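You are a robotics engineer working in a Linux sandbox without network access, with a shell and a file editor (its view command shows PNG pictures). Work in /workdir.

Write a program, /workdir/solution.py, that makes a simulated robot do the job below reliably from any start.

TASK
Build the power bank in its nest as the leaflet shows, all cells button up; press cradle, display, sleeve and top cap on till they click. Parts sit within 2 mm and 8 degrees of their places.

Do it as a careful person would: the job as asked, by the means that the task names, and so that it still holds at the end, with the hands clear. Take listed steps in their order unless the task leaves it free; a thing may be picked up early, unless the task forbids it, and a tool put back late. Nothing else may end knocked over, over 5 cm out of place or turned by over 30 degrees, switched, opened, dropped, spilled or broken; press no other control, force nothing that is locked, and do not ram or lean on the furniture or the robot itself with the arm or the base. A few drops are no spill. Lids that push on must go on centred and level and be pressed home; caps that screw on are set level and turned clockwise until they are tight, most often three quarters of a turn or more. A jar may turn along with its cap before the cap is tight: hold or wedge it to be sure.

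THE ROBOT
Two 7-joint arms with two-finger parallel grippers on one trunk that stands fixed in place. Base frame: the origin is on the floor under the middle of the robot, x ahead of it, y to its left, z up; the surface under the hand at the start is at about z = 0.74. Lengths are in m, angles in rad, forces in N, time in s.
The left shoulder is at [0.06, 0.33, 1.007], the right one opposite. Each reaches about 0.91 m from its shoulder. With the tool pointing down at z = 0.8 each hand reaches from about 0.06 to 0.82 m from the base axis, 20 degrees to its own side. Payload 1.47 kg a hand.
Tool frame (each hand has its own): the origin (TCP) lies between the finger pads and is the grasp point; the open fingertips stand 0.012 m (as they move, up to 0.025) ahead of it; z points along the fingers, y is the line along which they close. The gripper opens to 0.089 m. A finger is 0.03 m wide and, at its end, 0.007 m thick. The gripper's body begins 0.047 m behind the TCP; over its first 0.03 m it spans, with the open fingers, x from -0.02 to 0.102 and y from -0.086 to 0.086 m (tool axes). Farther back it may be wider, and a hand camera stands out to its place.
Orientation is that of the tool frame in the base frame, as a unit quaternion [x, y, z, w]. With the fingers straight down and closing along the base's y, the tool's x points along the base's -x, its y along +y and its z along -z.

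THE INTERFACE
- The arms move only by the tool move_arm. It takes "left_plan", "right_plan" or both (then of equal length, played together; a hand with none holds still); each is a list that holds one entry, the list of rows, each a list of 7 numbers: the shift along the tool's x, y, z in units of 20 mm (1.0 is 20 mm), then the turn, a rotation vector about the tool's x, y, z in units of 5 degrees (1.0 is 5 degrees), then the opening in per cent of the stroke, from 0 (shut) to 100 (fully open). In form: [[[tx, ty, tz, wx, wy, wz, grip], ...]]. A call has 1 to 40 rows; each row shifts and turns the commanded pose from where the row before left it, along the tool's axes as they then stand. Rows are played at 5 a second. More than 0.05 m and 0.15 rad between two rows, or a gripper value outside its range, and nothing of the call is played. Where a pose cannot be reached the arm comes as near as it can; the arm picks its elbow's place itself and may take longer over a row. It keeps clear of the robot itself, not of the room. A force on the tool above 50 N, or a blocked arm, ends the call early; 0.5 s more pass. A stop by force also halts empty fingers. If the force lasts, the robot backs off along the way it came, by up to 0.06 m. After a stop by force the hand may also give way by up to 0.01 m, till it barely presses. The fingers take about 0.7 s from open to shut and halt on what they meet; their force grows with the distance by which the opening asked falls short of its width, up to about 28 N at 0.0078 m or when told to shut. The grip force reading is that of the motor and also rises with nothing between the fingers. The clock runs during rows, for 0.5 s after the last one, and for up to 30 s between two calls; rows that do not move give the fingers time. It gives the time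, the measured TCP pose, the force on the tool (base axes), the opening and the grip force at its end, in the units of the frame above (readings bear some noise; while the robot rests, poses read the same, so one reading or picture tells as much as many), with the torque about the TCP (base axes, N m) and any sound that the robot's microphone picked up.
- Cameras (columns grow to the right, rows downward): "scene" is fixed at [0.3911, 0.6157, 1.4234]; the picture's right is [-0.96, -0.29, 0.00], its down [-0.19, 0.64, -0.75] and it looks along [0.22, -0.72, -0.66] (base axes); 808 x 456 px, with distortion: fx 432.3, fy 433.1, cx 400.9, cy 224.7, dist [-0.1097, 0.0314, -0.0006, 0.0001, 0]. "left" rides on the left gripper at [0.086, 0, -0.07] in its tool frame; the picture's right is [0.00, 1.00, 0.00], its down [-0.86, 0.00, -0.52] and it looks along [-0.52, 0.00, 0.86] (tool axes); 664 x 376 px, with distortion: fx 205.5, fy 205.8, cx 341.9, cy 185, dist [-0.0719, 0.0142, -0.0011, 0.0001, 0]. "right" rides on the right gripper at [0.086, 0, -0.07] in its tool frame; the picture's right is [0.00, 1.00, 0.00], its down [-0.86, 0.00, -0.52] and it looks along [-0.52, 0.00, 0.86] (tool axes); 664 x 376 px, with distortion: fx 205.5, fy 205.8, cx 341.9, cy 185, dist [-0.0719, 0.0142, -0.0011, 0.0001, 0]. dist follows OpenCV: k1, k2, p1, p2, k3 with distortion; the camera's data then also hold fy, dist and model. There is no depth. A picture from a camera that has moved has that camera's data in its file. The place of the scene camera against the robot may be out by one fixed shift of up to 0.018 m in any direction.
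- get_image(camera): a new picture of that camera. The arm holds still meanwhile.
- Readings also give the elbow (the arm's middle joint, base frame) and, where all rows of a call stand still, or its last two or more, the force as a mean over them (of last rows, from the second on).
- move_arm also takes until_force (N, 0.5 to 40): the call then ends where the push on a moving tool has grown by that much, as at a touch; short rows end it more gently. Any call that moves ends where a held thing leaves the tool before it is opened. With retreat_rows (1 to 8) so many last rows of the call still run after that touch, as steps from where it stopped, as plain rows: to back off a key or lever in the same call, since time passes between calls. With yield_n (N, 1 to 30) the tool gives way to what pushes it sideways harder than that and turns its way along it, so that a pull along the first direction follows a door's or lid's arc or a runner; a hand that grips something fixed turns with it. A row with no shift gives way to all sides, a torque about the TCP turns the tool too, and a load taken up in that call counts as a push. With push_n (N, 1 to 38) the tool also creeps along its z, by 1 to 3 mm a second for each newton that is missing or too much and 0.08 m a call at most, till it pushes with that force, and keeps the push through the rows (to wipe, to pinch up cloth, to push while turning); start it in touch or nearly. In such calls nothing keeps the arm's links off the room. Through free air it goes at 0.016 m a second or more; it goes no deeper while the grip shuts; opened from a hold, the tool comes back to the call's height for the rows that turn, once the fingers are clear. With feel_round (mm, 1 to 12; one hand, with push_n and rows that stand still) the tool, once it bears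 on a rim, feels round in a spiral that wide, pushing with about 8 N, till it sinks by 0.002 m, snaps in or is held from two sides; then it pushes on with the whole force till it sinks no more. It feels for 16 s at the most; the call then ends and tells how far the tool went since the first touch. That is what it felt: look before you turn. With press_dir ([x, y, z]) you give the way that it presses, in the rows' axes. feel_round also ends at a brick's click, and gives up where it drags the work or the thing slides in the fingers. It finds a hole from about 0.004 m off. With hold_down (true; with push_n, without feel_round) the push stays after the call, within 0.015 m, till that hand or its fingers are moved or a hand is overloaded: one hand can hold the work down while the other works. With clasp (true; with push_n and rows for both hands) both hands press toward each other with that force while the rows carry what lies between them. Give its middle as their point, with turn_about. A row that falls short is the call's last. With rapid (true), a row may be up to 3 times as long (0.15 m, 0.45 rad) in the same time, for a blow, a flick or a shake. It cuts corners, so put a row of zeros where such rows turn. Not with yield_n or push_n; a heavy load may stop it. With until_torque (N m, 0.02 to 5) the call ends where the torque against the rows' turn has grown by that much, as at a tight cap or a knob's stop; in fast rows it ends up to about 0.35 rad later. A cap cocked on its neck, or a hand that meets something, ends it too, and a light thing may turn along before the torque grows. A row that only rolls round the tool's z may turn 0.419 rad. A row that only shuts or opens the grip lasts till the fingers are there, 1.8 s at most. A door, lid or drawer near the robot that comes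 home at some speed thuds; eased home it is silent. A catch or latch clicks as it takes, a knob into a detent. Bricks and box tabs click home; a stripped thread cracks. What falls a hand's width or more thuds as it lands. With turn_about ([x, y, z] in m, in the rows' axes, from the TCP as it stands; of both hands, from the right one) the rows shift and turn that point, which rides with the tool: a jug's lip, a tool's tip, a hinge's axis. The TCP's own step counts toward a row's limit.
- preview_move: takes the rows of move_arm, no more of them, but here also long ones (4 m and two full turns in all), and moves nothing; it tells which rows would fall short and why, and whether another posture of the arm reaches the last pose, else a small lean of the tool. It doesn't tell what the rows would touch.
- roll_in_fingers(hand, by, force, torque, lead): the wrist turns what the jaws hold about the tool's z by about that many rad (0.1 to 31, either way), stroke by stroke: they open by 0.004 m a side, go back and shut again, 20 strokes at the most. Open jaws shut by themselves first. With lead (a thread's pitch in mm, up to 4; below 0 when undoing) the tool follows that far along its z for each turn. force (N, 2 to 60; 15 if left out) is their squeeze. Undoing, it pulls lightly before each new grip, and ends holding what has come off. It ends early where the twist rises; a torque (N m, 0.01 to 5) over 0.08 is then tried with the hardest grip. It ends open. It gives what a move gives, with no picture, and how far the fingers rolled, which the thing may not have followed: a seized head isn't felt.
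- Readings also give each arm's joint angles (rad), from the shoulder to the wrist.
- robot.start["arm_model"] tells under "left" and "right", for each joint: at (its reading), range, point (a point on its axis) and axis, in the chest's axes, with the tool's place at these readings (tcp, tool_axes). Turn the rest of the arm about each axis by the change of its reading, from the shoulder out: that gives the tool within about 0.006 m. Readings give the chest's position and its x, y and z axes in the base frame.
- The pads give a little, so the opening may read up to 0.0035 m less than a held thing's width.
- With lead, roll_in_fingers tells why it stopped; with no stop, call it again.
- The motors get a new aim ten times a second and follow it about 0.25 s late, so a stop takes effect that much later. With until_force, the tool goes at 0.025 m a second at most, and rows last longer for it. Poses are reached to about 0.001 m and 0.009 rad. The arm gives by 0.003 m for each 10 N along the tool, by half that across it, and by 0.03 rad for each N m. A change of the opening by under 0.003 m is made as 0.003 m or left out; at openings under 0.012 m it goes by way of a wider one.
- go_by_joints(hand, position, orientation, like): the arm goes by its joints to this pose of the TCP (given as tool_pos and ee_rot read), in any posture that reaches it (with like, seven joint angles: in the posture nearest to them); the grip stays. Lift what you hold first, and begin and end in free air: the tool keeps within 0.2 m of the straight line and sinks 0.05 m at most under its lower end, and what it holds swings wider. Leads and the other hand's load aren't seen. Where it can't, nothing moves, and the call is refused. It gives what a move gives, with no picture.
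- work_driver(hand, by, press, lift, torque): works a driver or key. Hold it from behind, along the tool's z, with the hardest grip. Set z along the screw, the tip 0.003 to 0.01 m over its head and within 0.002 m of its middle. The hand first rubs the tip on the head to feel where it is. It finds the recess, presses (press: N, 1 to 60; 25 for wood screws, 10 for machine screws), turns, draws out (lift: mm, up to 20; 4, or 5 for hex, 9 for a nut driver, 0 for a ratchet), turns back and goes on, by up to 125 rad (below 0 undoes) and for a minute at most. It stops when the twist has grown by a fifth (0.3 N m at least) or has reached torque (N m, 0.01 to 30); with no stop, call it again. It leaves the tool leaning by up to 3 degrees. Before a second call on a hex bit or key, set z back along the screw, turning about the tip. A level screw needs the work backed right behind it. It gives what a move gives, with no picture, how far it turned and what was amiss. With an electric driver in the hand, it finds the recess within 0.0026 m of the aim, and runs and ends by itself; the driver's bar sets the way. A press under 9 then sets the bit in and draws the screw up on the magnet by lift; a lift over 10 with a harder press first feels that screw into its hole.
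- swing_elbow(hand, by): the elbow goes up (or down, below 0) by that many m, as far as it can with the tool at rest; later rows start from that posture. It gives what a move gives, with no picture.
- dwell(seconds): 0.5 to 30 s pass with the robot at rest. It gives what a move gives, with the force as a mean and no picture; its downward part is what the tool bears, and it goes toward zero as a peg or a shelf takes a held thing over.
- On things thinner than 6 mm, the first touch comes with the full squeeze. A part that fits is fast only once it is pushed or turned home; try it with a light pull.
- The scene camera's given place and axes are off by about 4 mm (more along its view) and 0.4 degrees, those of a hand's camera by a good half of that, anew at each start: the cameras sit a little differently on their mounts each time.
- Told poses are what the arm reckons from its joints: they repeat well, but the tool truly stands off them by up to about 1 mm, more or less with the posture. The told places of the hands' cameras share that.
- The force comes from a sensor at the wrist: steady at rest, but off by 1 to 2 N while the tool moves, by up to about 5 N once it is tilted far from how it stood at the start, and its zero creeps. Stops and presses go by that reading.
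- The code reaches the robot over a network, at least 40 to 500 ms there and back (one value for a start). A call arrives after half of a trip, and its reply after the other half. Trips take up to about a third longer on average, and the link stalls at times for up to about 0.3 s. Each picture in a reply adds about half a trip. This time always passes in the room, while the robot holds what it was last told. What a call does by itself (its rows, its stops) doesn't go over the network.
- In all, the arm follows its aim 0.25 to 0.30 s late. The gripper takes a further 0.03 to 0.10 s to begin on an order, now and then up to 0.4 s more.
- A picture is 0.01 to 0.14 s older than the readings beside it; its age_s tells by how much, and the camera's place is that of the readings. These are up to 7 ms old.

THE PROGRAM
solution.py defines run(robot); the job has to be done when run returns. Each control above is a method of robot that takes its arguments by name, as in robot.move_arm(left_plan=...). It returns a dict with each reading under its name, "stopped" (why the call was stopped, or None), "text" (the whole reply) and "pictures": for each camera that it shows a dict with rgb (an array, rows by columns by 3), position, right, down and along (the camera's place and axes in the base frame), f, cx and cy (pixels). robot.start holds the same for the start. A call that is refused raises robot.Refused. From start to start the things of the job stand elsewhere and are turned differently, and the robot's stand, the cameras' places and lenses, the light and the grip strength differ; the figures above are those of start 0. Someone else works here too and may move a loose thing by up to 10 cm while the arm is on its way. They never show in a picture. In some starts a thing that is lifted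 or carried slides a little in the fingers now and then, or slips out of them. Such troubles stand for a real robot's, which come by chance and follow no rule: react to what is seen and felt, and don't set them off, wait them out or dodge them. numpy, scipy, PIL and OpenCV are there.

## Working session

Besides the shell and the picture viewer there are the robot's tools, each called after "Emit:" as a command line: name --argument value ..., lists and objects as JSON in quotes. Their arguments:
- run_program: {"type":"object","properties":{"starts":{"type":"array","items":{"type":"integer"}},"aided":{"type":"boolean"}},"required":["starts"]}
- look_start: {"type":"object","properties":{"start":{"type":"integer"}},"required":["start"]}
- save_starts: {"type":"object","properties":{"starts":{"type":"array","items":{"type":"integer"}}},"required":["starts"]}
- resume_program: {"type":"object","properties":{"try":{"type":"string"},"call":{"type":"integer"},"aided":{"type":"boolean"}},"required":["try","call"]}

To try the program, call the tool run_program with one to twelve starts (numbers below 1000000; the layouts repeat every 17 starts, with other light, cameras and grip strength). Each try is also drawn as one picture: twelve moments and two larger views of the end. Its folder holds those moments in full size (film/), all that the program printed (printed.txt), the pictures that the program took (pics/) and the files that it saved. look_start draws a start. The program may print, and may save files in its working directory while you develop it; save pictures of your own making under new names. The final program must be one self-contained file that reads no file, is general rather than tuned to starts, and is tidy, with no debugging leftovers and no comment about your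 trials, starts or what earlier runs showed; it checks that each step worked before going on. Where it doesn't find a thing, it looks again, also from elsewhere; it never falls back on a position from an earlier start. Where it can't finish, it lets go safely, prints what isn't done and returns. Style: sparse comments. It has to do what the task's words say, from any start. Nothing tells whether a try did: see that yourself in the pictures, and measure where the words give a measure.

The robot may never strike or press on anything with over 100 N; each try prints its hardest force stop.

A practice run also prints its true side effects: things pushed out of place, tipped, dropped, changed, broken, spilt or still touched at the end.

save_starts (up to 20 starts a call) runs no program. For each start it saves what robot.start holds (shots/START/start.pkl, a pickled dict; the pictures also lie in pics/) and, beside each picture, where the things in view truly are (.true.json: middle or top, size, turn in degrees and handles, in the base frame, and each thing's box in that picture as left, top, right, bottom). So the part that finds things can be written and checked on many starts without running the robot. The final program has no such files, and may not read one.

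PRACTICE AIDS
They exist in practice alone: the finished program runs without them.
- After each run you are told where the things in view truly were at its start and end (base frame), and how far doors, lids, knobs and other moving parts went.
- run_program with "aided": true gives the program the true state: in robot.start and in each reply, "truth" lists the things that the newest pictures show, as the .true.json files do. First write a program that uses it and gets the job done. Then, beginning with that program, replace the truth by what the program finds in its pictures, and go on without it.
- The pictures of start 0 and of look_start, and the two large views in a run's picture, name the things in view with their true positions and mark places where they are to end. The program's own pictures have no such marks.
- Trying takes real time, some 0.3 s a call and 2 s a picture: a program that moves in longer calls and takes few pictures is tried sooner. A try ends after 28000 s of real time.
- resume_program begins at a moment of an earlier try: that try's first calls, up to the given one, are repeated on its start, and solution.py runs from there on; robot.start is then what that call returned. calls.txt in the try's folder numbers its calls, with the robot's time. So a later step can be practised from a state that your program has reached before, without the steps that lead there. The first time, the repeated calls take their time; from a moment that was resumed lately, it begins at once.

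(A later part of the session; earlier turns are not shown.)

```bash
cd /workdir && cat src/f_find.py
```

```text
# ---------------------------------------------------------------- finding things

GRID = 2 * MM
AREA = np.dstack(np.meshgrid(np.arange(0.2, 0.88, GRID), np.arange(-0.56, 0.56, GRID)))
RAYS = np.dstack([*np.meshgrid(np.arange(-450, 450), np.arange(-250, 250)), np.full((500, 900), 200)]) / 800


def ramp(value, zero, one):
    return np.clip((value - zero) / (one - zero), 0, 1)


def tones(colours):
    """How much each pixel looks like the named materials; the colours are balanced on the green mat."""
    total = colours.clip(0).sum(-1) + 0.03
    r, g, b = np.moveaxis((colours.clip(0) + 0.01) / total[..., None], -1, 0)
    glow, grey = np.log(total), ramp(np.maximum(np.maximum(r, g), b), 0.48, 0.41)
    return dict(mat=ramp(g, 0.45, 0.5), teal=ramp((b - r) / g, 0.34, 0.42) * ramp(g - b, 0.05, 0.12),
                red=ramp(r - g, 0.2, 0.4) * ramp(b, 0.27, 0.22), warm=ramp(r - b, 0.08, 0.2) * ramp(g - b, 0.02, 0.07),
                pink=ramp(r - g, 0.08, 0.16) * ramp(b - g, -0.02, 0.02), blue=ramp(b, 0.42, 0.5), grey=grey,
                pale=grey * ramp(glow, 0.6, 1.2), dark=grey * ramp(glow, 0.6, 0.1),
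                black=ramp(g, 0.5, 0.44) * ramp(glow, -0.8, -1.4), dim=ramp(glow, -0.4, -0.8), glow=glow, green=4 * g)


class Thing:
    def __init__(self, kind, T):
        self.kind, self.T, self.lost, self.stuck, self.score = kind, T, False, 0, 0.0

    @property
    def middle(self):
        return apply(self.T, self.kind.shape.middle)

    @property
    def top(self):
        return np.r_[self.middle[:2], apply(self.T, self.kind.shape.corners)[:, 2].max()]


@functools.cache
def dots(kind):
    """Points spread over a kind's faces."""
    points = []
    for a, b, c, d in kind.shape.quads:
        u, v = (np.linspace(0, 1, min(int(norm(side) / (1.5 * MM)) + 2, 90)) for side in (b - a, d - a))
        u, v = u[:, None, None], v[:, None]
        points.append(((1 - v) * (a + u * (b - a)) + v * (d + u * (c - d))).reshape(-1, 3))
    points = np.concatenate(points)
    points = points[np.argsort(-np.abs(points - kind.shape.middle).sum(1))]
    return points[np.unique(np.round(points / (3.5 * MM)), axis=0, return_index=True)[1]]


def dots_of(things):
    return np.concatenate([np.zeros((0, 3))] + [apply(thing.T, dots(thing.kind)) for thing in things])


def quads_of(things):
    return np.concatenate([np.zeros((0, 4, 3))] + [apply(thing.T, thing.kind.shape.quads) for thing in things])


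def balanced(picture):
    light = blur(picture.light, 0.7)
    green = (light[..., 1] > 2 * light[..., 0]) & (light[..., 1] > 1.3 * light[..., 2])
    if green.mean() > 0.04:
        return light * np.float32([0.137, 0.55, 0.31]) / np.median(light[green], 0)
    return light * 0.8 / np.median(light[:len(light) // 2], (0, 1))


class View:
    """What a picture shows apart from the hand and the things that are known already."""

    def __init__(self, picture, known):
        self.picture, self.colours = picture, balanced(picture)
        self.near = self.draw(np.concatenate([picture.hand, quads_of(known)]))

    def draw(self, quads):
        near = rasterize(apply(inv(self.picture.frame), quads), 200, 450, 250, 900, 500)[1]
        return cv2.dilate(near.astype(np.float32), np.ones((5, 5)))

    def locate(self, rays):
        """Where points of the camera's frame lie among the RAYS, and how well they are seen."""
        depth = np.maximum(rays[..., 2], 1e-3)
        spots = (rays[..., :2] / depth[..., None] * 200 + (450, 250)).astype(np.float32)
        free = cv2.remap(self.near, spots, None, cv2.INTER_NEAREST) * (depth + 3 * MM) < 1
        return spots, (free * (0.25 ** 2 / np.einsum('...i,...i', rays, rays)) ** 3).astype(np.float32)

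    def at(self, points):
        """Tones at these points, and how well they are seen."""
        rays = apply(inv(self.picture.frame), points)
        colours, inside = self.picture.sample(rays, self.colours)
        return tones(colours), inside * self.locate(rays)[1]


class Traces:
    """Where the views have a kind's colour and differ from the first pictures: from -1 for no to 1 for yes."""

    def __init__(self, bench, kind, views):
        def without(things, others):
            return [t for t in things if not any(o.kind is t.kind and norm(o.middle - t.middle) < 5 * MM for o in others)]

        self.bench, self.kind, self.maps = bench, kind, {}
        gone, come = quads_of(without(bench.at_first, bench.things)), quads_of(without(bench.things, bench.at_first))
        mat = np.array([flat(*(bench.mat + [[0.005], [-0.005]]).T.flat, bench.table + MAT, '')[0][0]])
        for view, earlier in itertools.product(views, bench.first_pictures):
            step = inv(earlier.frame) @ view.picture.frame
            if norm(offsets(step)) < 8:
                now, inside = view.picture.sample(RAYS, view.colours)
                then, tone = earlier.sample(apply(step, RAYS), balanced(earlier))[0], tones(now)
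                change = np.linalg.norm(np.log((now.clip(0) + 0.03) / (then.clip(0) + 0.03)) @ VIVID, axis=2)
                bared = 0.4 + 0.6 * (view.draw(mat) > 0)
                unknown = grow(view.draw(gone) > 0, 3) | (earlier is view.picture)
                change = np.where(view.draw(come), 0.45, np.where(unknown, bared, ramp(change, 0.3, 0.7)))
                colour = tone[kind.tone] + tone['grey'] * (kind.tone in ('pale', 'dark')) + tone['dim'] * (kind is SLEEVE)
                self.maps[view] = (inside * (2 * change * np.minimum(colour, 1) - 1)).astype(np.float32)
        face = np.array([(1, a, b) for a in (-0.75, -0.25, 0.25, 0.75) for b in (-0.75, -0.25, 0.25, 0.75)])
        box = np.concatenate([np.roll(side * face, axis, 1) for axis in range(3) for side in (-1, 1)])
        self.box, self.patches = box * kind.size / 2, np.trunc(box) * kind.size.prod() / kind.size / 32

    def cover(self, middles, turns):
        """How much of the outlines of the kind's box at these poses lies on traces, and how much beside them."""
        points = (middles[:, None] + self.box @ turns.transpose(0, 2, 1)).astype(np.float32)
        yes = no = np.full(len(middles), 1e-9)
        for view in sorted(self.maps, key=lambda view: norm(view.picture.frame[:3, 3] - middles[0]))[:4]:
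            spots, weight = view.locate(apply(inv(view.picture.frame), points))
            weight = weight ** 0.25
            area = np.abs(unit(middles[0] - view.picture.frame[:3, 3]) @ turns @ self.patches.T)
            seen = area * weight * cv2.remap(self.maps[view], spots, None, cv2.INTER_LINEAR)
            yes, no = yes + seen.clip(0).sum(1), no - seen.clip(None, 0).sum(1)
        return yes, no

    def seeds(self):
        size, slices = self.kind.size, []
        heights = self.bench.ground(AREA[::2, ::2]) + size.min() / 2 + np.reshape((0, 0.02, 0.05, 0.085), (4, 1, 1))
        for z in heights:
            trace, total = 0, 0.3
            for view, image in self.maps.items():
                spots, weight = view.locate(apply(inv(view.picture.frame), np.dstack([AREA[::2, ::2], z])))
                seen = cv2.remap(image, spots, None, cv2.INTER_LINEAR)
                trace, total = trace + weight ** 0.25 * seen.clip(0), total + weight ** 0.25 * np.abs(seen)
            share = (trace / total) ** 2
            slices.append(blur(share, np.median(size) / 6 / GRID) - 0.9 * blur(share, size.max() / 3 / GRID))
        for spot in peaks(np.max(slices, 0).clip(0) ** 0.5, 5, 0.3 * size.max() + 0.004):
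            yield np.r_[AREA[::2, ::2][spot], heights[(np.argmax(slices, 0)[spot], *spot)]]

    def guesses(self):
        """Breeds poses that cover the traces, one brood for each side that may be up."""
        random, size = np.random.default_rng(0), self.kind.size
        known = dots_of(self.bench.things + self.bench.stands)
        for seed in self.seeds() if self.maps else ():
            floor, broods = self.bench.ground(seed[:2], margin=-0.03), []
            perch = known[np.linalg.norm(known[:, :2] - seed[:2], axis=1) < size.max() / 2, 2].max(initial=floor + 2 * MM)
            for rest in (UPRIGHT, ON_SIDE, ON_END)[:3 if self.kind.period else 2]:
                turns = Rotation.from_rotvec(np.outer(random.uniform(0, 7, 1200), UP)).as_matrix() @ rest[0][:3, :3]
                middles = seed + random.normal(0, size.max() / 6, (1200, 3)) * (1, 1, 0.5)
                for spread in (1, 1, 1, 0.7, 0.7, 0.5, 0.5, 0.3, 0):
                    depth = np.abs(turns[:, 2]) @ size / 2
                    middles[:, 2] = np.clip(middles[:, 2] - depth, floor - 2 * MM, perch) + depth
                    yes, no = self.cover(middles, turns)
                    worth = yes * (1 - 0.1 * np.arccos(np.abs(turns[:, 2]).max(1) - 1e-9)) - 0.6 * no
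                    best = np.repeat(np.argsort(-worth)[:50], 12)
                    noise = random.normal(0, spread, (600, 6)) * (np.arange(600) % 12 > 0)[:, None]
                    middles = middles[best] + noise[:, :3] * size.max() / 25
                    turns = Rotation.from_rotvec(0.13 * noise[:, 3:]).as_matrix() @ turns[best]
                broods.append((worth.max(), pose(middles[0], turns[0])))
            yield [T @ flip @ pose(-self.kind.shape.middle) for worth, T in broods for flip in UPRIGHT + HALF_TURNS
                   if all(worth >= other - 0.4 * abs(other) for other, _ in broods)]

    def share(self, T):
        yes, no = self.cover(apply(T, [self.kind.shape.middle]), T[None, :3, :3])
        return yes[0] / (yes[0] + no[0])


def slice_through(views, z):
    """Tones and edge directions on a surface of height z, averaged over the views."""
    sums, total = {}, 0.003
    for view in views:
        seen, weight = view.at(np.dstack([AREA, np.broadcast_to(z, AREA.shape[:2])]))
        weight = cv2.erode(weight, np.ones((3, 3)))
        slopes = [cv2.Sobel(seen[name], -1, 1, 0) + 1j * cv2.Sobel(seen[name], -1, 0, 1) for name in ('glow', 'green')]
        edge = sum(s * s for s in slopes) / (sum(np.abs(s) ** 2 for s in slopes) + 0.1)
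        for name, value in dict(seen, cos=edge.real, sin=edge.imag).items():
            sums[name] = sums.get(name, 0) + value * weight
        total = total + weight
    return {name: (value / total).astype(np.float32) for name, value in sums.items()}


def peaks(score, count, spacing):
    score = score.copy()
    for _ in range(count):
        row, column = np.unravel_index(score.argmax(), score.shape)
        if score[row, column] < 0.15:
            return
        yield row, column
        cv2.circle(score, (int(column), int(row)), int(spacing / GRID), 0, -1)


def outline_scores(layers, kind, size):
    """For each spot, how well an oblong of that size and the kind's tone suits, and at which turn."""
    n = int(norm(size[:2]) / 2 / GRID) + 5
    spots = (np.arange(-n, n + 1) + 1j * np.arange(-n, n + 1)[:, None]) * GRID
    best, turn = np.zeros(layers['glow'].shape, np.float32), np.zeros(layers['glow'].shape)
    padded = [fft.next_fast_len(side + 2 * n, True) for side in best.shape]
    spectra = {name: fft.rfft2(layers.get(name, layers[kind.tone]), padded) for name in ('tone', 'cos', 'sin')}

    def mean(weights, **factors):
        product = sum(spectra[name] * fft.rfft2((factor * weights / weights.sum()).astype(np.float32), padded)
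                      for name, factor in factors.items())
        return fft.irfft2(product, padded)[n:n + best.shape[0], n:n + best.shape[1]]

    for yaw in np.arange(0, 180, 5 if n > 15 else 15):
        local, facing = spots * np.exp(-1j * np.radians(yaw)), np.exp(2j * np.radians(yaw))
        x, y = np.abs(local.real) - size[0] / 2, np.abs(local.imag) - size[1] / 2
        out = np.maximum(x, y)
        inside, outside = mean(out < -GRID / 2, tone=1), mean((out > GRID) & (out < 4 * GRID), tone=1)
        edges = np.minimum(*(mean(np.exp(-(out / GRID) ** 2) * (s * x > s * y), cos=s * facing.real, sin=s * facing.imag)
                             for s in (-1, 1)))
        score = np.minimum(inside / kind.share, 1) ** 2 * (edges + 0.5 * (inside - outside))
        turn[score > best] = yaw
        best = np.maximum(best, score)
    return best, turn


class Bench:
    """The table with its mat, the leaflet and everything that has been found on it."""

    def __init__(self, pictures):
        self.table, self.things, self.stands, self.decoys, self.failed = 0.74, [], [], [], []
        self.first_pictures, self.at_first = pictures, []
        views = [View(picture, []) for picture in pictures]
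        green = slice_through(views, self.table + MAT)['mat'] > 0.5
        outlines, _ = cv2.findContours(cv2.morphologyEx(green.astype(np.uint8), cv2.MORPH_CLOSE, np.ones((5, 5))),
                                       cv2.RETR_EXTERNAL, cv2.CHAIN_APPROX_NONE)
        rim = AREA[0, 0] + max(outlines, key=cv2.contourArea)[:, 0] * GRID
        middle = (rim.min(0) + rim.max(0)) / 2
        self.mat = np.array([[self.commonest(rim[side * (rim[:, i] - middle[i]) > 0, i]) for i in (0, 1)] for side in (-1, 1)])
        self.leaflet = self.find_leaflet(slice_through(views, self.table))

    @staticmethod
    def commonest(values):
        return values[np.argmax((np.abs(values - values[:, None]) < GRID / 2).sum(1))]

    def find_leaflet(self, layers):
        """The leaflet's foot is the long step from dull to bright behind the mat."""
        glow, green = layers['glow'], layers['mat']
        step = (np.roll(glow, -1, 1) - np.roll(glow, 1, 1)).clip(-0.4, 0.4) * (1 - np.roll(green, 2, 1))
        step[np.abs(AREA[..., 0] - self.mat[1, 0] - 0.03) > 0.05] = 0
        best = (-1, None)
        for yaw in np.arange(-10, 10.1, 0.5):
            line = np.zeros((211, 41), np.float32)
            line[np.arange(211), np.round(20 - (np.arange(211) - 105) * np.tan(np.radians(yaw))).astype(int)] = 1
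            score = cv2.filter2D(step, -1, line, borderType=cv2.BORDER_CONSTANT)
            if score.max() > best[0]:
                best = score.max(), shift(*AREA.reshape(-1, 2)[score.argmax()], self.table) @ spin('z', yaw)
        return Thing(LEAFLET, best[1])

    def ground(self, xy, soft=1e-6, margin=0.0):
        inside = np.minimum(xy - self.mat[0], self.mat[1] - xy).min(-1) + margin
        return self.table + MAT * ramp(inside, -soft, soft)

    def grounded(self, kind, T):
        """T made level and put on the ground, or on a stand."""
        middle = apply(T, kind.shape.middle)
        level = levelled(pose(middle, T[:3, :3]), 60) @ pose(-kind.shape.middle)
        gap = apply(level, kind.shape.corners)[:, 2].min() - self.ground(middle[:2])
        near = not self.stands or any(norm((stand.middle - middle)[:2]) < 0.03 for stand in self.stands)
        return raised(level, STAND * (kind in STANDS and near and gap > STAND / 2) - gap)

    def settled(self, kind, T):
        level = self.grounded(kind, T)
        change = offsets(inv(T) @ level)
        return level if norm(change[:3]) < 3.7 and norm(change[3:]) < 2.5 else T

    def lies_flat(self, kind, T):
        even = np.ptp(self.ground(apply(T, kind.shape.corners)[:, :2], 2 * MM)) == 0
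        return even and norm(offsets(inv(T) @ self.grounded(kind, T))) < 0.8

    def unrest(self, kind, T):
        """How unlikely it is that a thing lies like this: sunk into the ground, or with nothing to bear it."""
        points, middle = apply(T, dots(kind)), apply(T, kind.shape.middle)
        gaps = points[:, 2] - self.ground(points[:, :2], 3 * MM)
        others = [other for other in self.things + self.stands if norm(other.middle - middle) < 0.16]
        touching = cKDTree(dots_of(others + [self.leaflet])).query(points, distance_upper_bound=4.5 * MM)[0] < 1
        feet = (points - middle)[(gaps < 3 * MM) | touching, :2]
        overhang = -(feet @ np.transpose(circle(0, 0, 1))).max(0, initial=-1).min()
        return ramp(-gaps.min(), 2 * MM, 6 * MM) + ramp(overhang, 0, 6 * MM)

    def ceiling(self, carried):
        """The height above which the way is free."""
        tops = [thing.top[2] for thing in self.things if thing is not carried and not thing.lost]
        return max(tops + [self.table + MAT + CELL.size[2]]) + 0.02

    def has_room_for(self, tool):
        """Whether the hand keeps to the table's width."""
        return np.abs(gripper_corners(tool, STROKE / 2)[:, 1] - self.mat[:, 1].mean()).max() < 0.52

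    def all(self, kind):
        return [thing for thing in self.things if thing.kind is kind]

    def missing(self):
        return [kind for kind in KINDS if len(self.all(kind)) < kind.count]

    def outline_guesses(self, kind, rests, views):
        size = np.abs(rests[0][:3, :3]) @ kind.size
        ground = self.ground(AREA, max(size[:2]) / 2)
        layers = slice_through(views, ground + (kind.level if rests is UPRIGHT else size[2]))
        score, turn = outline_scores(layers, kind, size)
        turns = (0, 90) if kind is SLEEVE and rests is not UPRIGHT else (0, 180) if kind.period == 360 else (0,)
        for spot in peaks(score, 5, min(size[:2]) / 2 + 0.008):
            middle = shift(*AREA[spot], ground[spot] + size[2] / 2)
            yield (score[spot] * (1 if rests is kind.rests[0] else 0.85),
                   [middle @ spin('z', turn[spot] + yaw) @ rest @ pose(-kind.shape.middle)
                    for yaw in turns for rest in rests])

    def cell_guesses(self, views):
        """Teal spots near the ground, each with the rod through it that is teal in all views; then pale tops."""
        ground = self.ground(AREA, 0.005)
        score = blur(slice_through(views, ground + 0.012)['teal'] ** 2
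                     + 0.5 * slice_through(views, ground + 0.04)['teal'] ** 2, 2.5)
        turns = np.array([spin('z', yaw) @ spin('y', tilt) for tilt in range(0, 91, 15)
                          for yaw in (range(0, 360, 15) if tilt else [0])])
        probes = [(x, y, z) for z in (-26, -13, 0, 13, 26) for x, y in circle(0, 0, 4.5, 4)]
        probes = np.array(probes + [(x, y, 32) for x, y in circle(0, 0, 4.5, 4)]) * MM
        shifts = np.array(list(itertools.product(range(-30, 31, 3), range(-30, 31, 3), [0]))) * MM
        axes = turns[:, :3, 2]
        for spot in peaks(score, 4, 0.014):
            foot = np.r_[AREA[spot], ground[spot]]
            middles = foot + shifts[:, None] + np.outer(0.0325 * axes[:, 2] + 0.009 * np.hypot(*axes[:, :2].T), UP)
            near = np.linalg.norm(np.cross(middles - foot - 0.012 * UP, axes), axis=2) < 0.007 + 0.007 * axes[:, 2] ** 50
            middles, chosen = middles[near], turns[np.nonzero(near)[1]]
            seen = [view.at(middles[:, None] + probes @ chosen[:, :3, :3].transpose(0, 2, 1)) for view in views]
            teal, pale = (sum(tone[name] * w ** 0.3 for tone, w in seen) / (sum(w ** 0.3 for _, w in seen) + 0.1)
                          for name in ('teal', 'pale'))
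            stance, teal = np.digitize(chosen[:, 2, 2], (0.01, 0.99)), teal[:, :-4].mean(1)
            worth = teal * (1 + 0.7 * pale[:, -4:].mean(1) * (stance == 2))
            best = [i for i in (np.argmax(worth * (stance == k)) for k in range(3)) if worth[i] > worth.max() - 0.2]
            yield teal.max(), [pose(middles[i]) @ chosen[i] @ flip @ pose(-CELL.shape.middle)
                               for i in best for flip in UPRIGHT + FLIPPED]
        tops = slice_through(views, ground + CELL.size[2])['pale']
        for spot in peaks(blur(tops, 1.5) - 1.5 * blur(tops, 6), 2, 0.014):
            yield 0.4, [shift(*AREA[spot], ground[spot])]

    def guesses(self, kind, views, rests):
        return self.cell_guesses(views) if kind is CELL else self.outline_guesses(kind, rests, views)

    def views(self, pictures):
        return [View(picture, self.things + [self.leaflet]) for picture in pictures]

    def examine(self, kind, poses, views, tumbled=False):
        """The best fit from these poses in the nearest views; a thing that has tumbled is tried in other ways too."""
        worth = [view.at(apply(poses[0], kind.shape.corners)[None])[1].mean() for view in views]
        pictures = [views[i].picture for i in np.argsort(worth)[::-1][:3] if worth[i] > 0.05 * max(worth)]
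        zooms, cover = (0.5, 1.0) if kind.size.max() > 0.05 else (1.0,), quads_of(self.things)

        def attempt(T, pictures, zooms, rounds, free=tumbled):
            leeway = (5, 5, 5, 15, 15, 15) if free else (5, 5, 4, 8, 8, 8)
            if not free and self.lies_flat(kind, T):
                leeway = (5, 5, 5 if kind in STANDS and not self.stands else 0.3 if tumbled else 1, 0.5, 0.5, 8)
            match = fit(kind.shape, T, pictures, leeway, zooms, cover, rounds)
            match.score *= min(1, match.contrast / kind.contrast)
            return match

        def sift(poses):
            if len(poses) > 4:
                rough = sorted((attempt(T, pictures[:2], zooms[:1], 4) for T in poses), key=lambda match: -match.score)
                poses = [match.T for match in rough[:3]]
            return [attempt(T, pictures, zooms, 8) for T in poses]

        best, random = Match(kind.shape, poses[0], []), np.random.default_rng(len(views))
        if not tumbled:
            return best_of(sift(poses))
        while True:
            matches = sift(poses)
            for match in matches:
                match.score -= 0.02 + 0.15 * self.unrest(kind, match.T)
            matches.append(attempt(self.grounded(kind, best_of(matches).T), pictures, zooms, 8, free=False))
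            before, best = best, best_of([best, *matches])
            if best.score < before.score + 0.02:
                return best
            scatter = np.repeat([kind.size.max() / 40, 0.2], 3)
            turns = [twist(random.normal(0, scatter)) for _ in range(8)] + HALF_TURNS + ON_SIDE + ON_END
            poses = [kind.turned(best.T, turn) for turn in turns]

    def is_taken(self, thing):
        return any(norm(other.middle - thing.middle) < 0.008 for other in self.all(thing.kind))

    def confirm(self, thing, pictures):
        """Keeps a thing if it still lies where it was."""
        match = self.examine(thing.kind, [thing.T], self.views(pictures))
        T = self.settled(thing.kind, match.T)
        log('  confirm', thing.kind.name, round(float(match.score), 2), offsets(inv(thing.T) @ T), quiet=True)
        if match.score > thing.kind.good - 0.08 and norm(apply(T, thing.kind.shape.middle) - thing.middle) < 4 * MM:
            self.things.append(thing)

    def search(self, kind, pictures):
        """Adds the things of this kind that lie as they usually do."""
        while kind in self.missing():
            views, best = self.views(pictures), (0, None)
            for hint, poses in self.guesses(kind, views, kind.rests[0]):
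                if 0.9 * hint < best[0]:
                    continue
                match = self.examine(kind, poses, views)
                thing = Thing(kind, self.settled(kind, match.T))
                log('  found', kind.name, round(float(hint), 2), round(float(match.score), 2), thing.middle / MM, round(tilt_of(thing.T)), quiet=True)
                if match.score > kind.good and hint * match.score > best[0] and not self.is_taken(thing):
                    best = hint * match.score, thing
                    if kind.count > 1 and match.score > 0.55:
                        break
            if not best[1]:
                return
            self.things.append(best[1])

    def likeliest(self, kind, pictures, hunches):
        """Where a missing thing of this kind seems to be, however it lies."""
        views, best = self.views(pictures), (0.1, None)
        traces = Traces(self, kind, views)
        guesses = [*traces.guesses(), *(poses for rests in kind.rests for _, poses in self.guesses(kind, views, rests))]
        guesses = [(max(map(traces.share, poses)), poses) for poses in guesses]
        guesses += [(max(traces.share(T), 0.7), [T]) for T in hunches]
        for share, poses in sorted(guesses, key=lambda guess: -guess[0]):
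            weight = min(1, 0.3 + share)
            if share < 0.25 or best[0] > weight * (kind.good + 0.2):
                break
            if best[1] and best[0] > kind.good and norm(Thing(kind, poses[0]).middle - best[1].middle) < 3 * MM:
                continue
            match = self.examine(kind, poses, views, tumbled=True)
            thing = Thing(kind, match.T)
            doubt = 0.2 * sum(d.kind is kind and norm(d.middle - thing.middle) < 0.012 for d in self.decoys)
            log('  likely', kind.name, round(float(share), 2), round(float(match.score), 2), thing.middle / MM, round(tilt_of(thing.T)), len(poses), quiet=True)
            if weight * (match.score - doubt) > best[0] and not self.is_taken(thing):
                best = weight * (match.score - doubt), thing
        return best[1]
```

```bash
cd /workdir && sed -n 1,310p src/h_build.py
```

```text
# ---------------------------------------------------------------- the job

# In mm: the place in the frame of the support, the heights above it at which the part meets a rim, the height under
# which it is surely in, and the height from which it may be let slide home.
Step = collections.namedtuple('Step', 'kind support place rims seated drop')
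STEPS = [Step(PLATE, BASE, (0, 0, 9.8), (3.5,), 3.05, 2.8),
         Step(CRADLE, BASE, (0, 0, 9.8), (4,), 2.4, 0),
         *[Step(CELL, CRADLE, (x, y, 2.8), (65, 25), 19, 15) for x, y in SITES],
         Step(SPACER, CRADLE, (0, 0, 59), (9,), 2, 0),
         *[Step(BAR, SPACER, (0, y, 8.8), (11, 2), 1, 0) for y in (PITCH / 2, -PITCH / 2)],
         Step(BOARD, SPACER, (0, 0, 16.7), (3,), 1.4, 0),
         Step(DISPLAY, BOARD, (6, 0, 1.7), (2.5,), 2.2, 0),
         Step(BUTTON, BOARD, (28.9, 0, 1.7), (2.5,), 1.1, 0),
         Step(SLEEVE, SPACER, (0, 0, -59), (79, 28), 4, 0),
         Step(CAP, SPACER, (0, 0, 19), (4,), 3, 0)]
CLICKING = (CRADLE, DISPLAY, SLEEVE, CAP)
# Places (x, y to the hand's own side) and pitches from which each hand looks over the table, in two rounds.
OUTLOOKS = (((0.42, 0.3, -10), (0.66, 0.3, -15), (0.66, 0.1, -15), (0.42, 0.1, -10)),
            ((0.34, 0.22, 0), (0.52, 0.38, -10), (0.68, 0.2, -25), (0.54, 0.18, -10), (0.54, 0.02, -10)))


class Builder:
    def __init__(self, robot):
        self.arms = [Arm(robot, 'left'), Arm(robot, 'right')]
        self.bench, self.nest, self.stack, self.parked = None, None, [], set()

    @property
    def clicked(self):
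        return any(arm.clicks for arm in self.arms)

    def loose(self, kind):
        return [thing for thing in self.bench.all(kind) if thing not in self.stack]

    def seat(self, step):
        support, = (thing for thing in self.stack if thing.kind is step.support)
        return support.T @ pose(np.multiply(step.place, MM))

    # ---- moving about

    def clear_of_all(self, arm, tool):
        points = gripper_corners(tool, 0.0)
        if arm.load:
            points = np.r_[points, apply(tool @ arm.held, arm.load.kind.shape.corners)]
        ceiling = self.bench.ceiling(arm.load) if self.stack else 0.83
        return raised(tool, max(0, ceiling - points[:, 2].min()))

    def travel(self, arm, tool, jaws=None):
        """Goes over everything to this pose, or to as far above it as is safe."""
        self.park(self.arms[arm is self.arms[0]])
        self.parked.discard(arm)
        self.fly(arm, tool, jaws)

    def park(self, arm):
        if arm not in self.parked:
            self.fly(arm, downward((0.27, 0.42 * arm.side, 1.02), 100 * arm.side), None)
            self.parked.add(arm)

    def fly(self, arm, tool, jaws):
        start, end = self.clear_of_all(arm, arm.aim), self.clear_of_all(arm, tool)
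        if norm(rotvec(inv(start) @ end)) < 0.3 and norm(end[:3, 3] - start[:3, 3]) < 0.12 and abs(arm.joints[2]) < 0.15:
            return arm.go(start, start, end, jaws=jaws)
        joints, first, sag = arm.chain.solve(end, 0.015), arm.chain.solve(start, 0.015), 0
        if joints is None:
            raise Trouble('a pose is out of reach')
        if first is not None:
            way = [arm.chain.forward(first + share * (joints - first))[0] for share in np.linspace(0, 1, 9)]
            sag = max(0, max(self.clear_of_all(arm, T)[2, 3] - T[2, 3] for T in way) - 0.005)
        if start[2, 3] + sag > arm.aim[2, 3] + 0.003:
            arm.go(raised(start, sag))
        arm.by_joints(raised(end, sag), joints)
        arm.go(end, jaws=jaws)

    def hover(self, arm, tool, point, distance, jaws=None):
        """Goes to a pose turned like the tool from which the camera looks steeply down on the point."""
        for slant, height in ((0.35, 1), (0.7, 1), (1.0, 1), (1.0, 0.8), (0.0, 1), (0.0, 0.8)):
            ray = unit(slant * (tool @ CAMERA)[:3, 2] + (1 - slant) * tool[:3, 2])
            view = pose(point - height * distance * ray - (tool @ CAMERA)[:3, 3]) @ tool
            view[:3, 3] += ray / min(ray[2], -0.6) * (self.clear_of_all(arm, view)[2, 3] - view[2, 3])
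            view = self.clear_of_all(arm, view)
            leaflet = apply(self.bench.leaflet.T, dots(LEAFLET))
            if arm.chain.solve(view) is not None and clearance(view, STROKE, leaflet) > 0.015 and self.bench.has_room_for(view):
                return self.travel(arm, view, jaws)
        self.travel(arm, tool, jaws)

    # ---- looking

    def survey(self, outlooks):
        pictures = {}
        for arm in sorted(self.arms, key=lambda arm: arm in self.parked):
            for x, y, pitch in outlooks:
                self.travel(arm, downward((x, y * arm.side, 0.92), 180, pitch), None if arm.jaws == STROKE else STROKE)
                pictures[arm.look()] = arm
        return pictures

    def calibrate(self, arm, pictures, nest_views=()):
        """Finds how the camera sits on its mount, from the open fingers and from opposite views of the nest."""
        fingers = []
        for picture in pictures:
            whole, picture.hand = picture.hand, apply(picture.tool, Shape(linkage_faces(picture.opening)).quads)
            match = fit(Shape(finger_faces(picture.opening)), picture.tool, [picture], (4, 4, 4, 0.3, 0.3, 0.3))
            fingers.append(offsets(CAMERA @ inv(picture.frame) @ match.T))
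            picture.hand = whole
        fingers = twist(np.median(fingers, 0) * UNITS)
        seen = [CAMERA @ inv(picture.frame) @ self.observe(self.nest, [picture], (3, 3, 3, 1, 1, 1)).T
                for picture in nest_views]

        def misfit(x):
            error = twist(x * UNITS)
            nests = [picture.tool @ error @ T for picture, T in zip(nest_views, seen)]
            return np.concatenate([x / (3, 3, 3, 0.2, 0.2, 0.2),
                                   offsets(error @ fingers) / (0.12, 0.04, 0.15, 0.12, 0.3, 0.1),
                                   *(offsets(inv(a) @ b) / (0.15, 0.15, 1, 0.4, 0.4, 1)
                                     for a, b in zip(nests, nests[1:]))])

        arm.mount = twist(least_squares(misfit, np.zeros(6)).x * UNITS) @ CAMERA
        log('calibrate', arm.hand, offsets(arm.mount @ inv(CAMERA)), quiet=True)
        for picture in (*pictures, *nest_views):
            picture.frame = picture.tool @ arm.mount

    def get_ready(self):
        """Calibrates the cameras and finds the nest and all the parts."""
        pictures = self.survey(OUTLOOKS[0])
        own = {arm: [picture for picture in pictures if pictures[picture] is arm] for arm in self.arms}
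        for arm in self.arms:
            self.calibrate(arm, own[arm])
        pictures = list(pictures)
        self.bench = Bench(pictures)
        for kind in KINDS:
            self.bench.search(kind, pictures)
        self.find_missing(pictures[:], {})
        if NEST in self.bench.missing():
            raise Trouble('the nest is not to be seen')
        self.nest, = self.bench.all(NEST)
        self.nest.T = self.nest.T @ spin('z', 180 * (self.nest.T[1, 0] > 0))
        for i, arm in enumerate(sorted(self.arms, key=lambda arm: arm in self.parked)):
            views = []
            for yaw in (90, 270):
                self.travel(arm, arm.chain.within_reach(downward(self.nest.T[:3, 3] + 0.11 * UP, yaw) @ shift(-0.05)))
                views.append(arm.look())
            self.calibrate(arm, own[arm], views)
            seen = levelled(self.observe(self.nest, views, (3, 3, 3, 0, 0, 1)).T)
            log('nest', arm.hand, seen[:3, 3] / MM, round(yaw_of(seen), 2))
            self.nest.T = self.nest.T if i else seen
            arm.rebase(self.nest.T[:3, 3] - seen[:3, 3])
        self.bench.table = self.nest.T[2, 3] - MAT
        for thing in self.bench.things:
            thing.T = self.bench.settled(thing.kind, thing.T)
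        self.bench.stands = [Thing(STANDS[kind], thing.T) for kind in STANDS for thing in self.bench.all(kind)]
        self.stack = [Thing(BASE, self.nest.T)]
        self.bench.things += self.stack
        self.bench.at_first = [Thing(thing.kind, thing.T) for thing in self.bench.things]

    def hunt(self, kind, pictures, hunches):
        """Looks from two sides at the likeliest place for a missing thing; tells whether it is there."""
        guess, bench = self.bench.likeliest(kind, pictures, hunches), self.bench
        if not guess:
            return False
        arm = self.arms[int(guess.middle[1] < 0)]
        point = np.clip(guess.top + 0.06 * UP, (0.3, -0.4, 0), (bench.leaflet.T[0, 3] - 0.04, 0.4, 1))
        for yaw in (90, 270):
            self.travel(arm, arm.chain.within_reach(self.clear_of_all(arm, downward(point, yaw))), STROKE)
            pictures.append(arm.look())
        match = bench.examine(kind, [guess.T], bench.views(pictures), tumbled=True)
        level = bench.grounded(kind, match.T)
        thing = Thing(kind, level if norm(offsets(inv(level) @ match.T)) < 1.8 else match.T)
        found = match.score > kind.good - 0.08 and not bench.is_taken(thing)
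        log('HUNT', kind.name, found, round(float(match.score), 2), guess.middle / MM, round(tilt_of(guess.T)), thing.middle / MM, round(tilt_of(thing.T), 1))
        (bench.things if found else bench.decoys).append(thing if found else guess)
        return found

    def find_missing(self, pictures, hunches):
        for tries in range(3):
            if tries == 1 and self.bench.missing():
                pictures += self.survey(OUTLOOKS[1])
            for kind in self.bench.missing():
                while kind in self.bench.missing() and self.hunt(kind, pictures, hunches.get(kind, [])):
                    pass

    def review(self, step):
        """Empties the hands and finds the loose things anew."""
        self.put_aside()
        pictures, bench, hunches = list(self.survey(OUTLOOKS[0])), self.bench, collections.defaultdict(list)
        loose = [thing for thing in bench.things if thing not in (self.nest, *self.stack)]
        bench.things = [self.nest, *self.stack]
        for thing in loose:
            if not thing.lost:
                bench.confirm(thing, pictures)
            if thing not in bench.things:
                hunches[thing.kind] += [bench.grounded(thing.kind, thing.T)] + [thing.T] * int(bench.unrest(thing.kind, thing.T) < 1)
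        if any(norm((T - self.nest.T)[:2, 3]) < 0.07 for T in hunches[step.kind]) or not hunches[step.kind]:
            hunches[step.kind] += [raised(self.seat(step), rim * MM) for rim in (0, step.rims[-1])]
        self.find_missing(pictures, hunches)
        for before, sleeve in zip((thing for thing in loose if thing.kind is SLEEVE), self.loose(SLEEVE)):
            sleeve.T = SLEEVE.turned(sleeve.T, spin('y', 180 * (sleeve.T[:3, 2] @ before.T[:3, 2] < 0)))

    def observe(self, thing, pictures, leeway, starts=(), pivot=None):
        near = [other for other in self.bench.things if other is not thing and norm(other.middle - thing.middle) < 0.16]
        starts = starts or [thing.T]
        matches = [fit(thing.kind.shape, T, pictures, leeway, cover=quads_of(near), pivot=pivot) for T in starts]
        for match, T in zip(matches, starts):
            match.T = match.T @ spin('z', 0 if thing.kind.period else -yaw_of(inv(T) @ match.T))
            match.score -= 0.02 * (T is not starts[0]) + 0.1 * any(2 * match.contrast < m.contrast for m in matches)
        return best_of(matches)

    def sight(self, thing, grasp):
        """Looks closely at a loose thing; gives the pictures if it lies as the grasp was planned for."""
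        arm, kind, before = grasp.arm, thing.kind, thing.T
        self.hover(arm, thing.T @ grasp.hold, thing.top, 0.12, grasp.opening)
        pictures, flat = [arm.look()], self.bench.lies_flat(kind, thing.T)
        if not flat or tilt_of(arm.aim) < 150:
            self.travel(arm, thing.T @ grasp.hold)
            pictures.append(arm.look())
        starts = [thing.T] + [kind.turned(thing.T, turn) for turn in LOOK_ALIKES.get(kind, ())]
        match = self.observe(thing, pictures, (4, 4, 0.2, 0, 0, 5) if flat else (4, 4, 2, 6, 6, 6), starts)
        if match.score < 0.8 * kind.good:
            starts = [shift(x, y) @ T for x, y in circle(0, 0, 0.007, 5) for T in starts]
            match = best_of([match, self.observe(thing, pictures, (4, 4, 1, 4, 4, 10), starts)])
        log('sight', kind.name, round(float(match.score), 2), offsets(inv(before) @ match.T), apply(match.T, kind.shape.middle) / MM, tilt_of(match.T).round(1), len(pictures))
        doubted = sum(norm(decoy.middle - thing.middle) < 0.008 for decoy in self.bench.decoys)
        if match.score < (0.7 - 0.15 * doubted) * kind.good:
            self.bench.decoys.append(thing)
            raise Trouble(f'the {kind.name} is not where it was seen')
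        thing.T, thing.score = self.bench.settled(kind, match.T) if flat else levelled(match.T), match.score
        change = offsets(inv(before @ grasp.hold) @ thing.T @ grasp.hold)
        return pictures if norm(change[:3]) < 6 and norm(change[3:]) < 10 else None

    def check_load(self, arm, picture):
        """Corrects the pose of what the hand holds, which may have slid down or swung in the fingers."""
        thing, tool = arm.load, picture.tool
        plumb = spin('y', np.degrees(np.arctan2(-tool[2, 0], -tool[2, 2])))
        thing.T, pads = tool @ arm.held, tool @ shift(z=tip_ahead(arm.opening) - 4 * MM) @ plumb
        matches = []
        for sink, swing in itertools.product((0.15, 5), (0.6, 8)):
            match = self.observe(thing, [picture], (0.5, 0.25, sink, 1, swing, 0.3), pivot=pads)
            risen = (inv(pads) @ match.T @ inv(tool @ arm.taken) @ pads)[2, 3] < -0.5 * MM
            match.score -= 0.025 * (swing > 1) + (1 if risen else 0.025) * (sink > 1)
            matches.append(match)
        log('in hand', thing.kind.name, np.array([m.score for m in matches]), ['', 'SWUNG', 'SLID', 'SLIDSWUNG'][matches.index(best_of(matches))], offsets(inv(pads) @ best_of(matches).T @ inv(thing.T) @ pads))
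        thing.T = best_of(matches).T
        arm.held = inv(tool) @ thing.T

    def track(self, step, pictures):
        """Corrects where the step's support stands, with all that is on it."""
        upper = self.stack[[thing.kind for thing in self.stack].index(step.support):]
        T = upper[0].T
        whole = Shape([(corners, thing.kind.name + shade) for thing in upper for corners, (_, shade)
                       in zip(apply(inv(T) @ thing.T, thing.kind.shape.quads) / MM, thing.kind.shape.faces)])
        others = [thing for thing in self.bench.things if thing not in upper and norm(thing.middle - T[:3, 3]) < 0.25]
        match = fit(whole, T, pictures, (2, 2, 0.2, 0, 0, 1), cover=quads_of(others), rounds=6)
        log('track', step.support.name, round(float(match.score), 2), offsets(inv(T) @ match.T)[[0, 1, 2, 5]], offsets(inv(self.nest.T) @ match.T)[[0, 1, 5]])
        if match.score < 0.15 or norm((match.T - self.nest.T)[:2, 3]) > 4 * MM:
            raise Trouble(f'the {step.support.name} is not to be seen in the nest')
        correction = shift(*match.T[:2, 3], T[2, 3]) @ spin('z', yaw_of(match.T)) @ inv(T)
        for thing in upper:
            thing.T = correction @ thing.T

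    def inspect(self, arm, step, thing):
        """Looks at a part that was let go, if need be from above too; tells whether it is in its place."""
        pictures, top = [], shift(z=thing.kind.size[2])
        for heights in ((0,), (0, 4, 10, 16, 22)):
            thing.T = self.seat(step)
            if pictures:
                self.hover(arm, arm.aim, thing.top, 0.13)
            pictures.append(arm.look())
            self.track(step, pictures)
            seat = self.seat(step)
            match = self.observe(thing, pictures, (1, 1, 1.5, 3, 3, 3), [raised(seat, h * MM) for h in heights])
            thing.T, error = match.T, offsets(inv(seat @ top) @ match.T @ top)
            log('inspect', thing.kind.name, round(float(match.score), 2), error)
            near = max(norm(error[:2]), abs(error[2]), norm(error[3:]) / 3) < 1.8 and error[2] < step.seated
            if near and match.score > 0.5 * thing.kind.good:
                return True
        return False

    # ---- handling

    def grip(self, thing, grasp):
        """Shuts the jaws if they have got round the thing; tells whether they hold it."""
        arm, tool = grasp.arm, thing.T @ grasp.hold
        if norm(offsets(inv(tool) @ arm.T)[[0, 2]]) > 2:
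            log('NOT REACHED', offsets(inv(tool) @ arm.T)[:3], arm.force)
            return False
        arm.move(jaws=grasp.width - 0.009)
        log('gripped', round(arm.opening / MM, 1), offsets(inv(tool) @ arm.T)[:3], arm.force)
        if abs(arm.opening - grasp.width) > 1.3 * MM + 0.01 * grasp.width:
            return False
        miss = offsets(inv(tool) @ arm.T) * (1, 0, 1, 0, 1, 0)
        arm.take(thing, inv(grasp.hold @ twist(miss * UNITS)))
        return True

    def pick(self, thing, grasp, pictures):
        """Takes hold of a thing and lifts it a little; tells whether it came free."""
        arm, kind = grasp.arm, thing.kind
        away = backed_off(thing.T @ grasp.hold, grasp.opening, kind, thing.T)
        above = self.clear_of_all(arm, away)
        arm.go(above, above, away)
        last = arm.look()
        match = self.observe(thing, [last], (2, 2, 0.2, 0.5, 0.5, 3))
        log('last look', round(float(match.score), 2), offsets(inv(thing.T) @ match.T))
        if norm(apply(match.T, kind.shape.middle) - thing.middle) > 1.2 * MM:
            both = self.observe(thing, [*pictures, last], (2, 2, 2, 3, 3, 3))
            log('BOTH', round(float(both.score), 2), offsets(inv(thing.T) @ both.T))
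            if both.score > 0.4 * (thing.score + max(match.score, 0.7 * thing.score)):
                thing.T, match = both.T, both
                arm.go(away := backed_off(thing.T @ grasp.hold, grasp.opening, kind, thing.T))
        if match.score < 0.45 * thing.score or norm(apply(match.T, kind.shape.middle) - thing.middle) > 3 * MM:
            raise Trouble(f'the {kind.name} has moved')
        tool = thing.T @ grasp.hold
```

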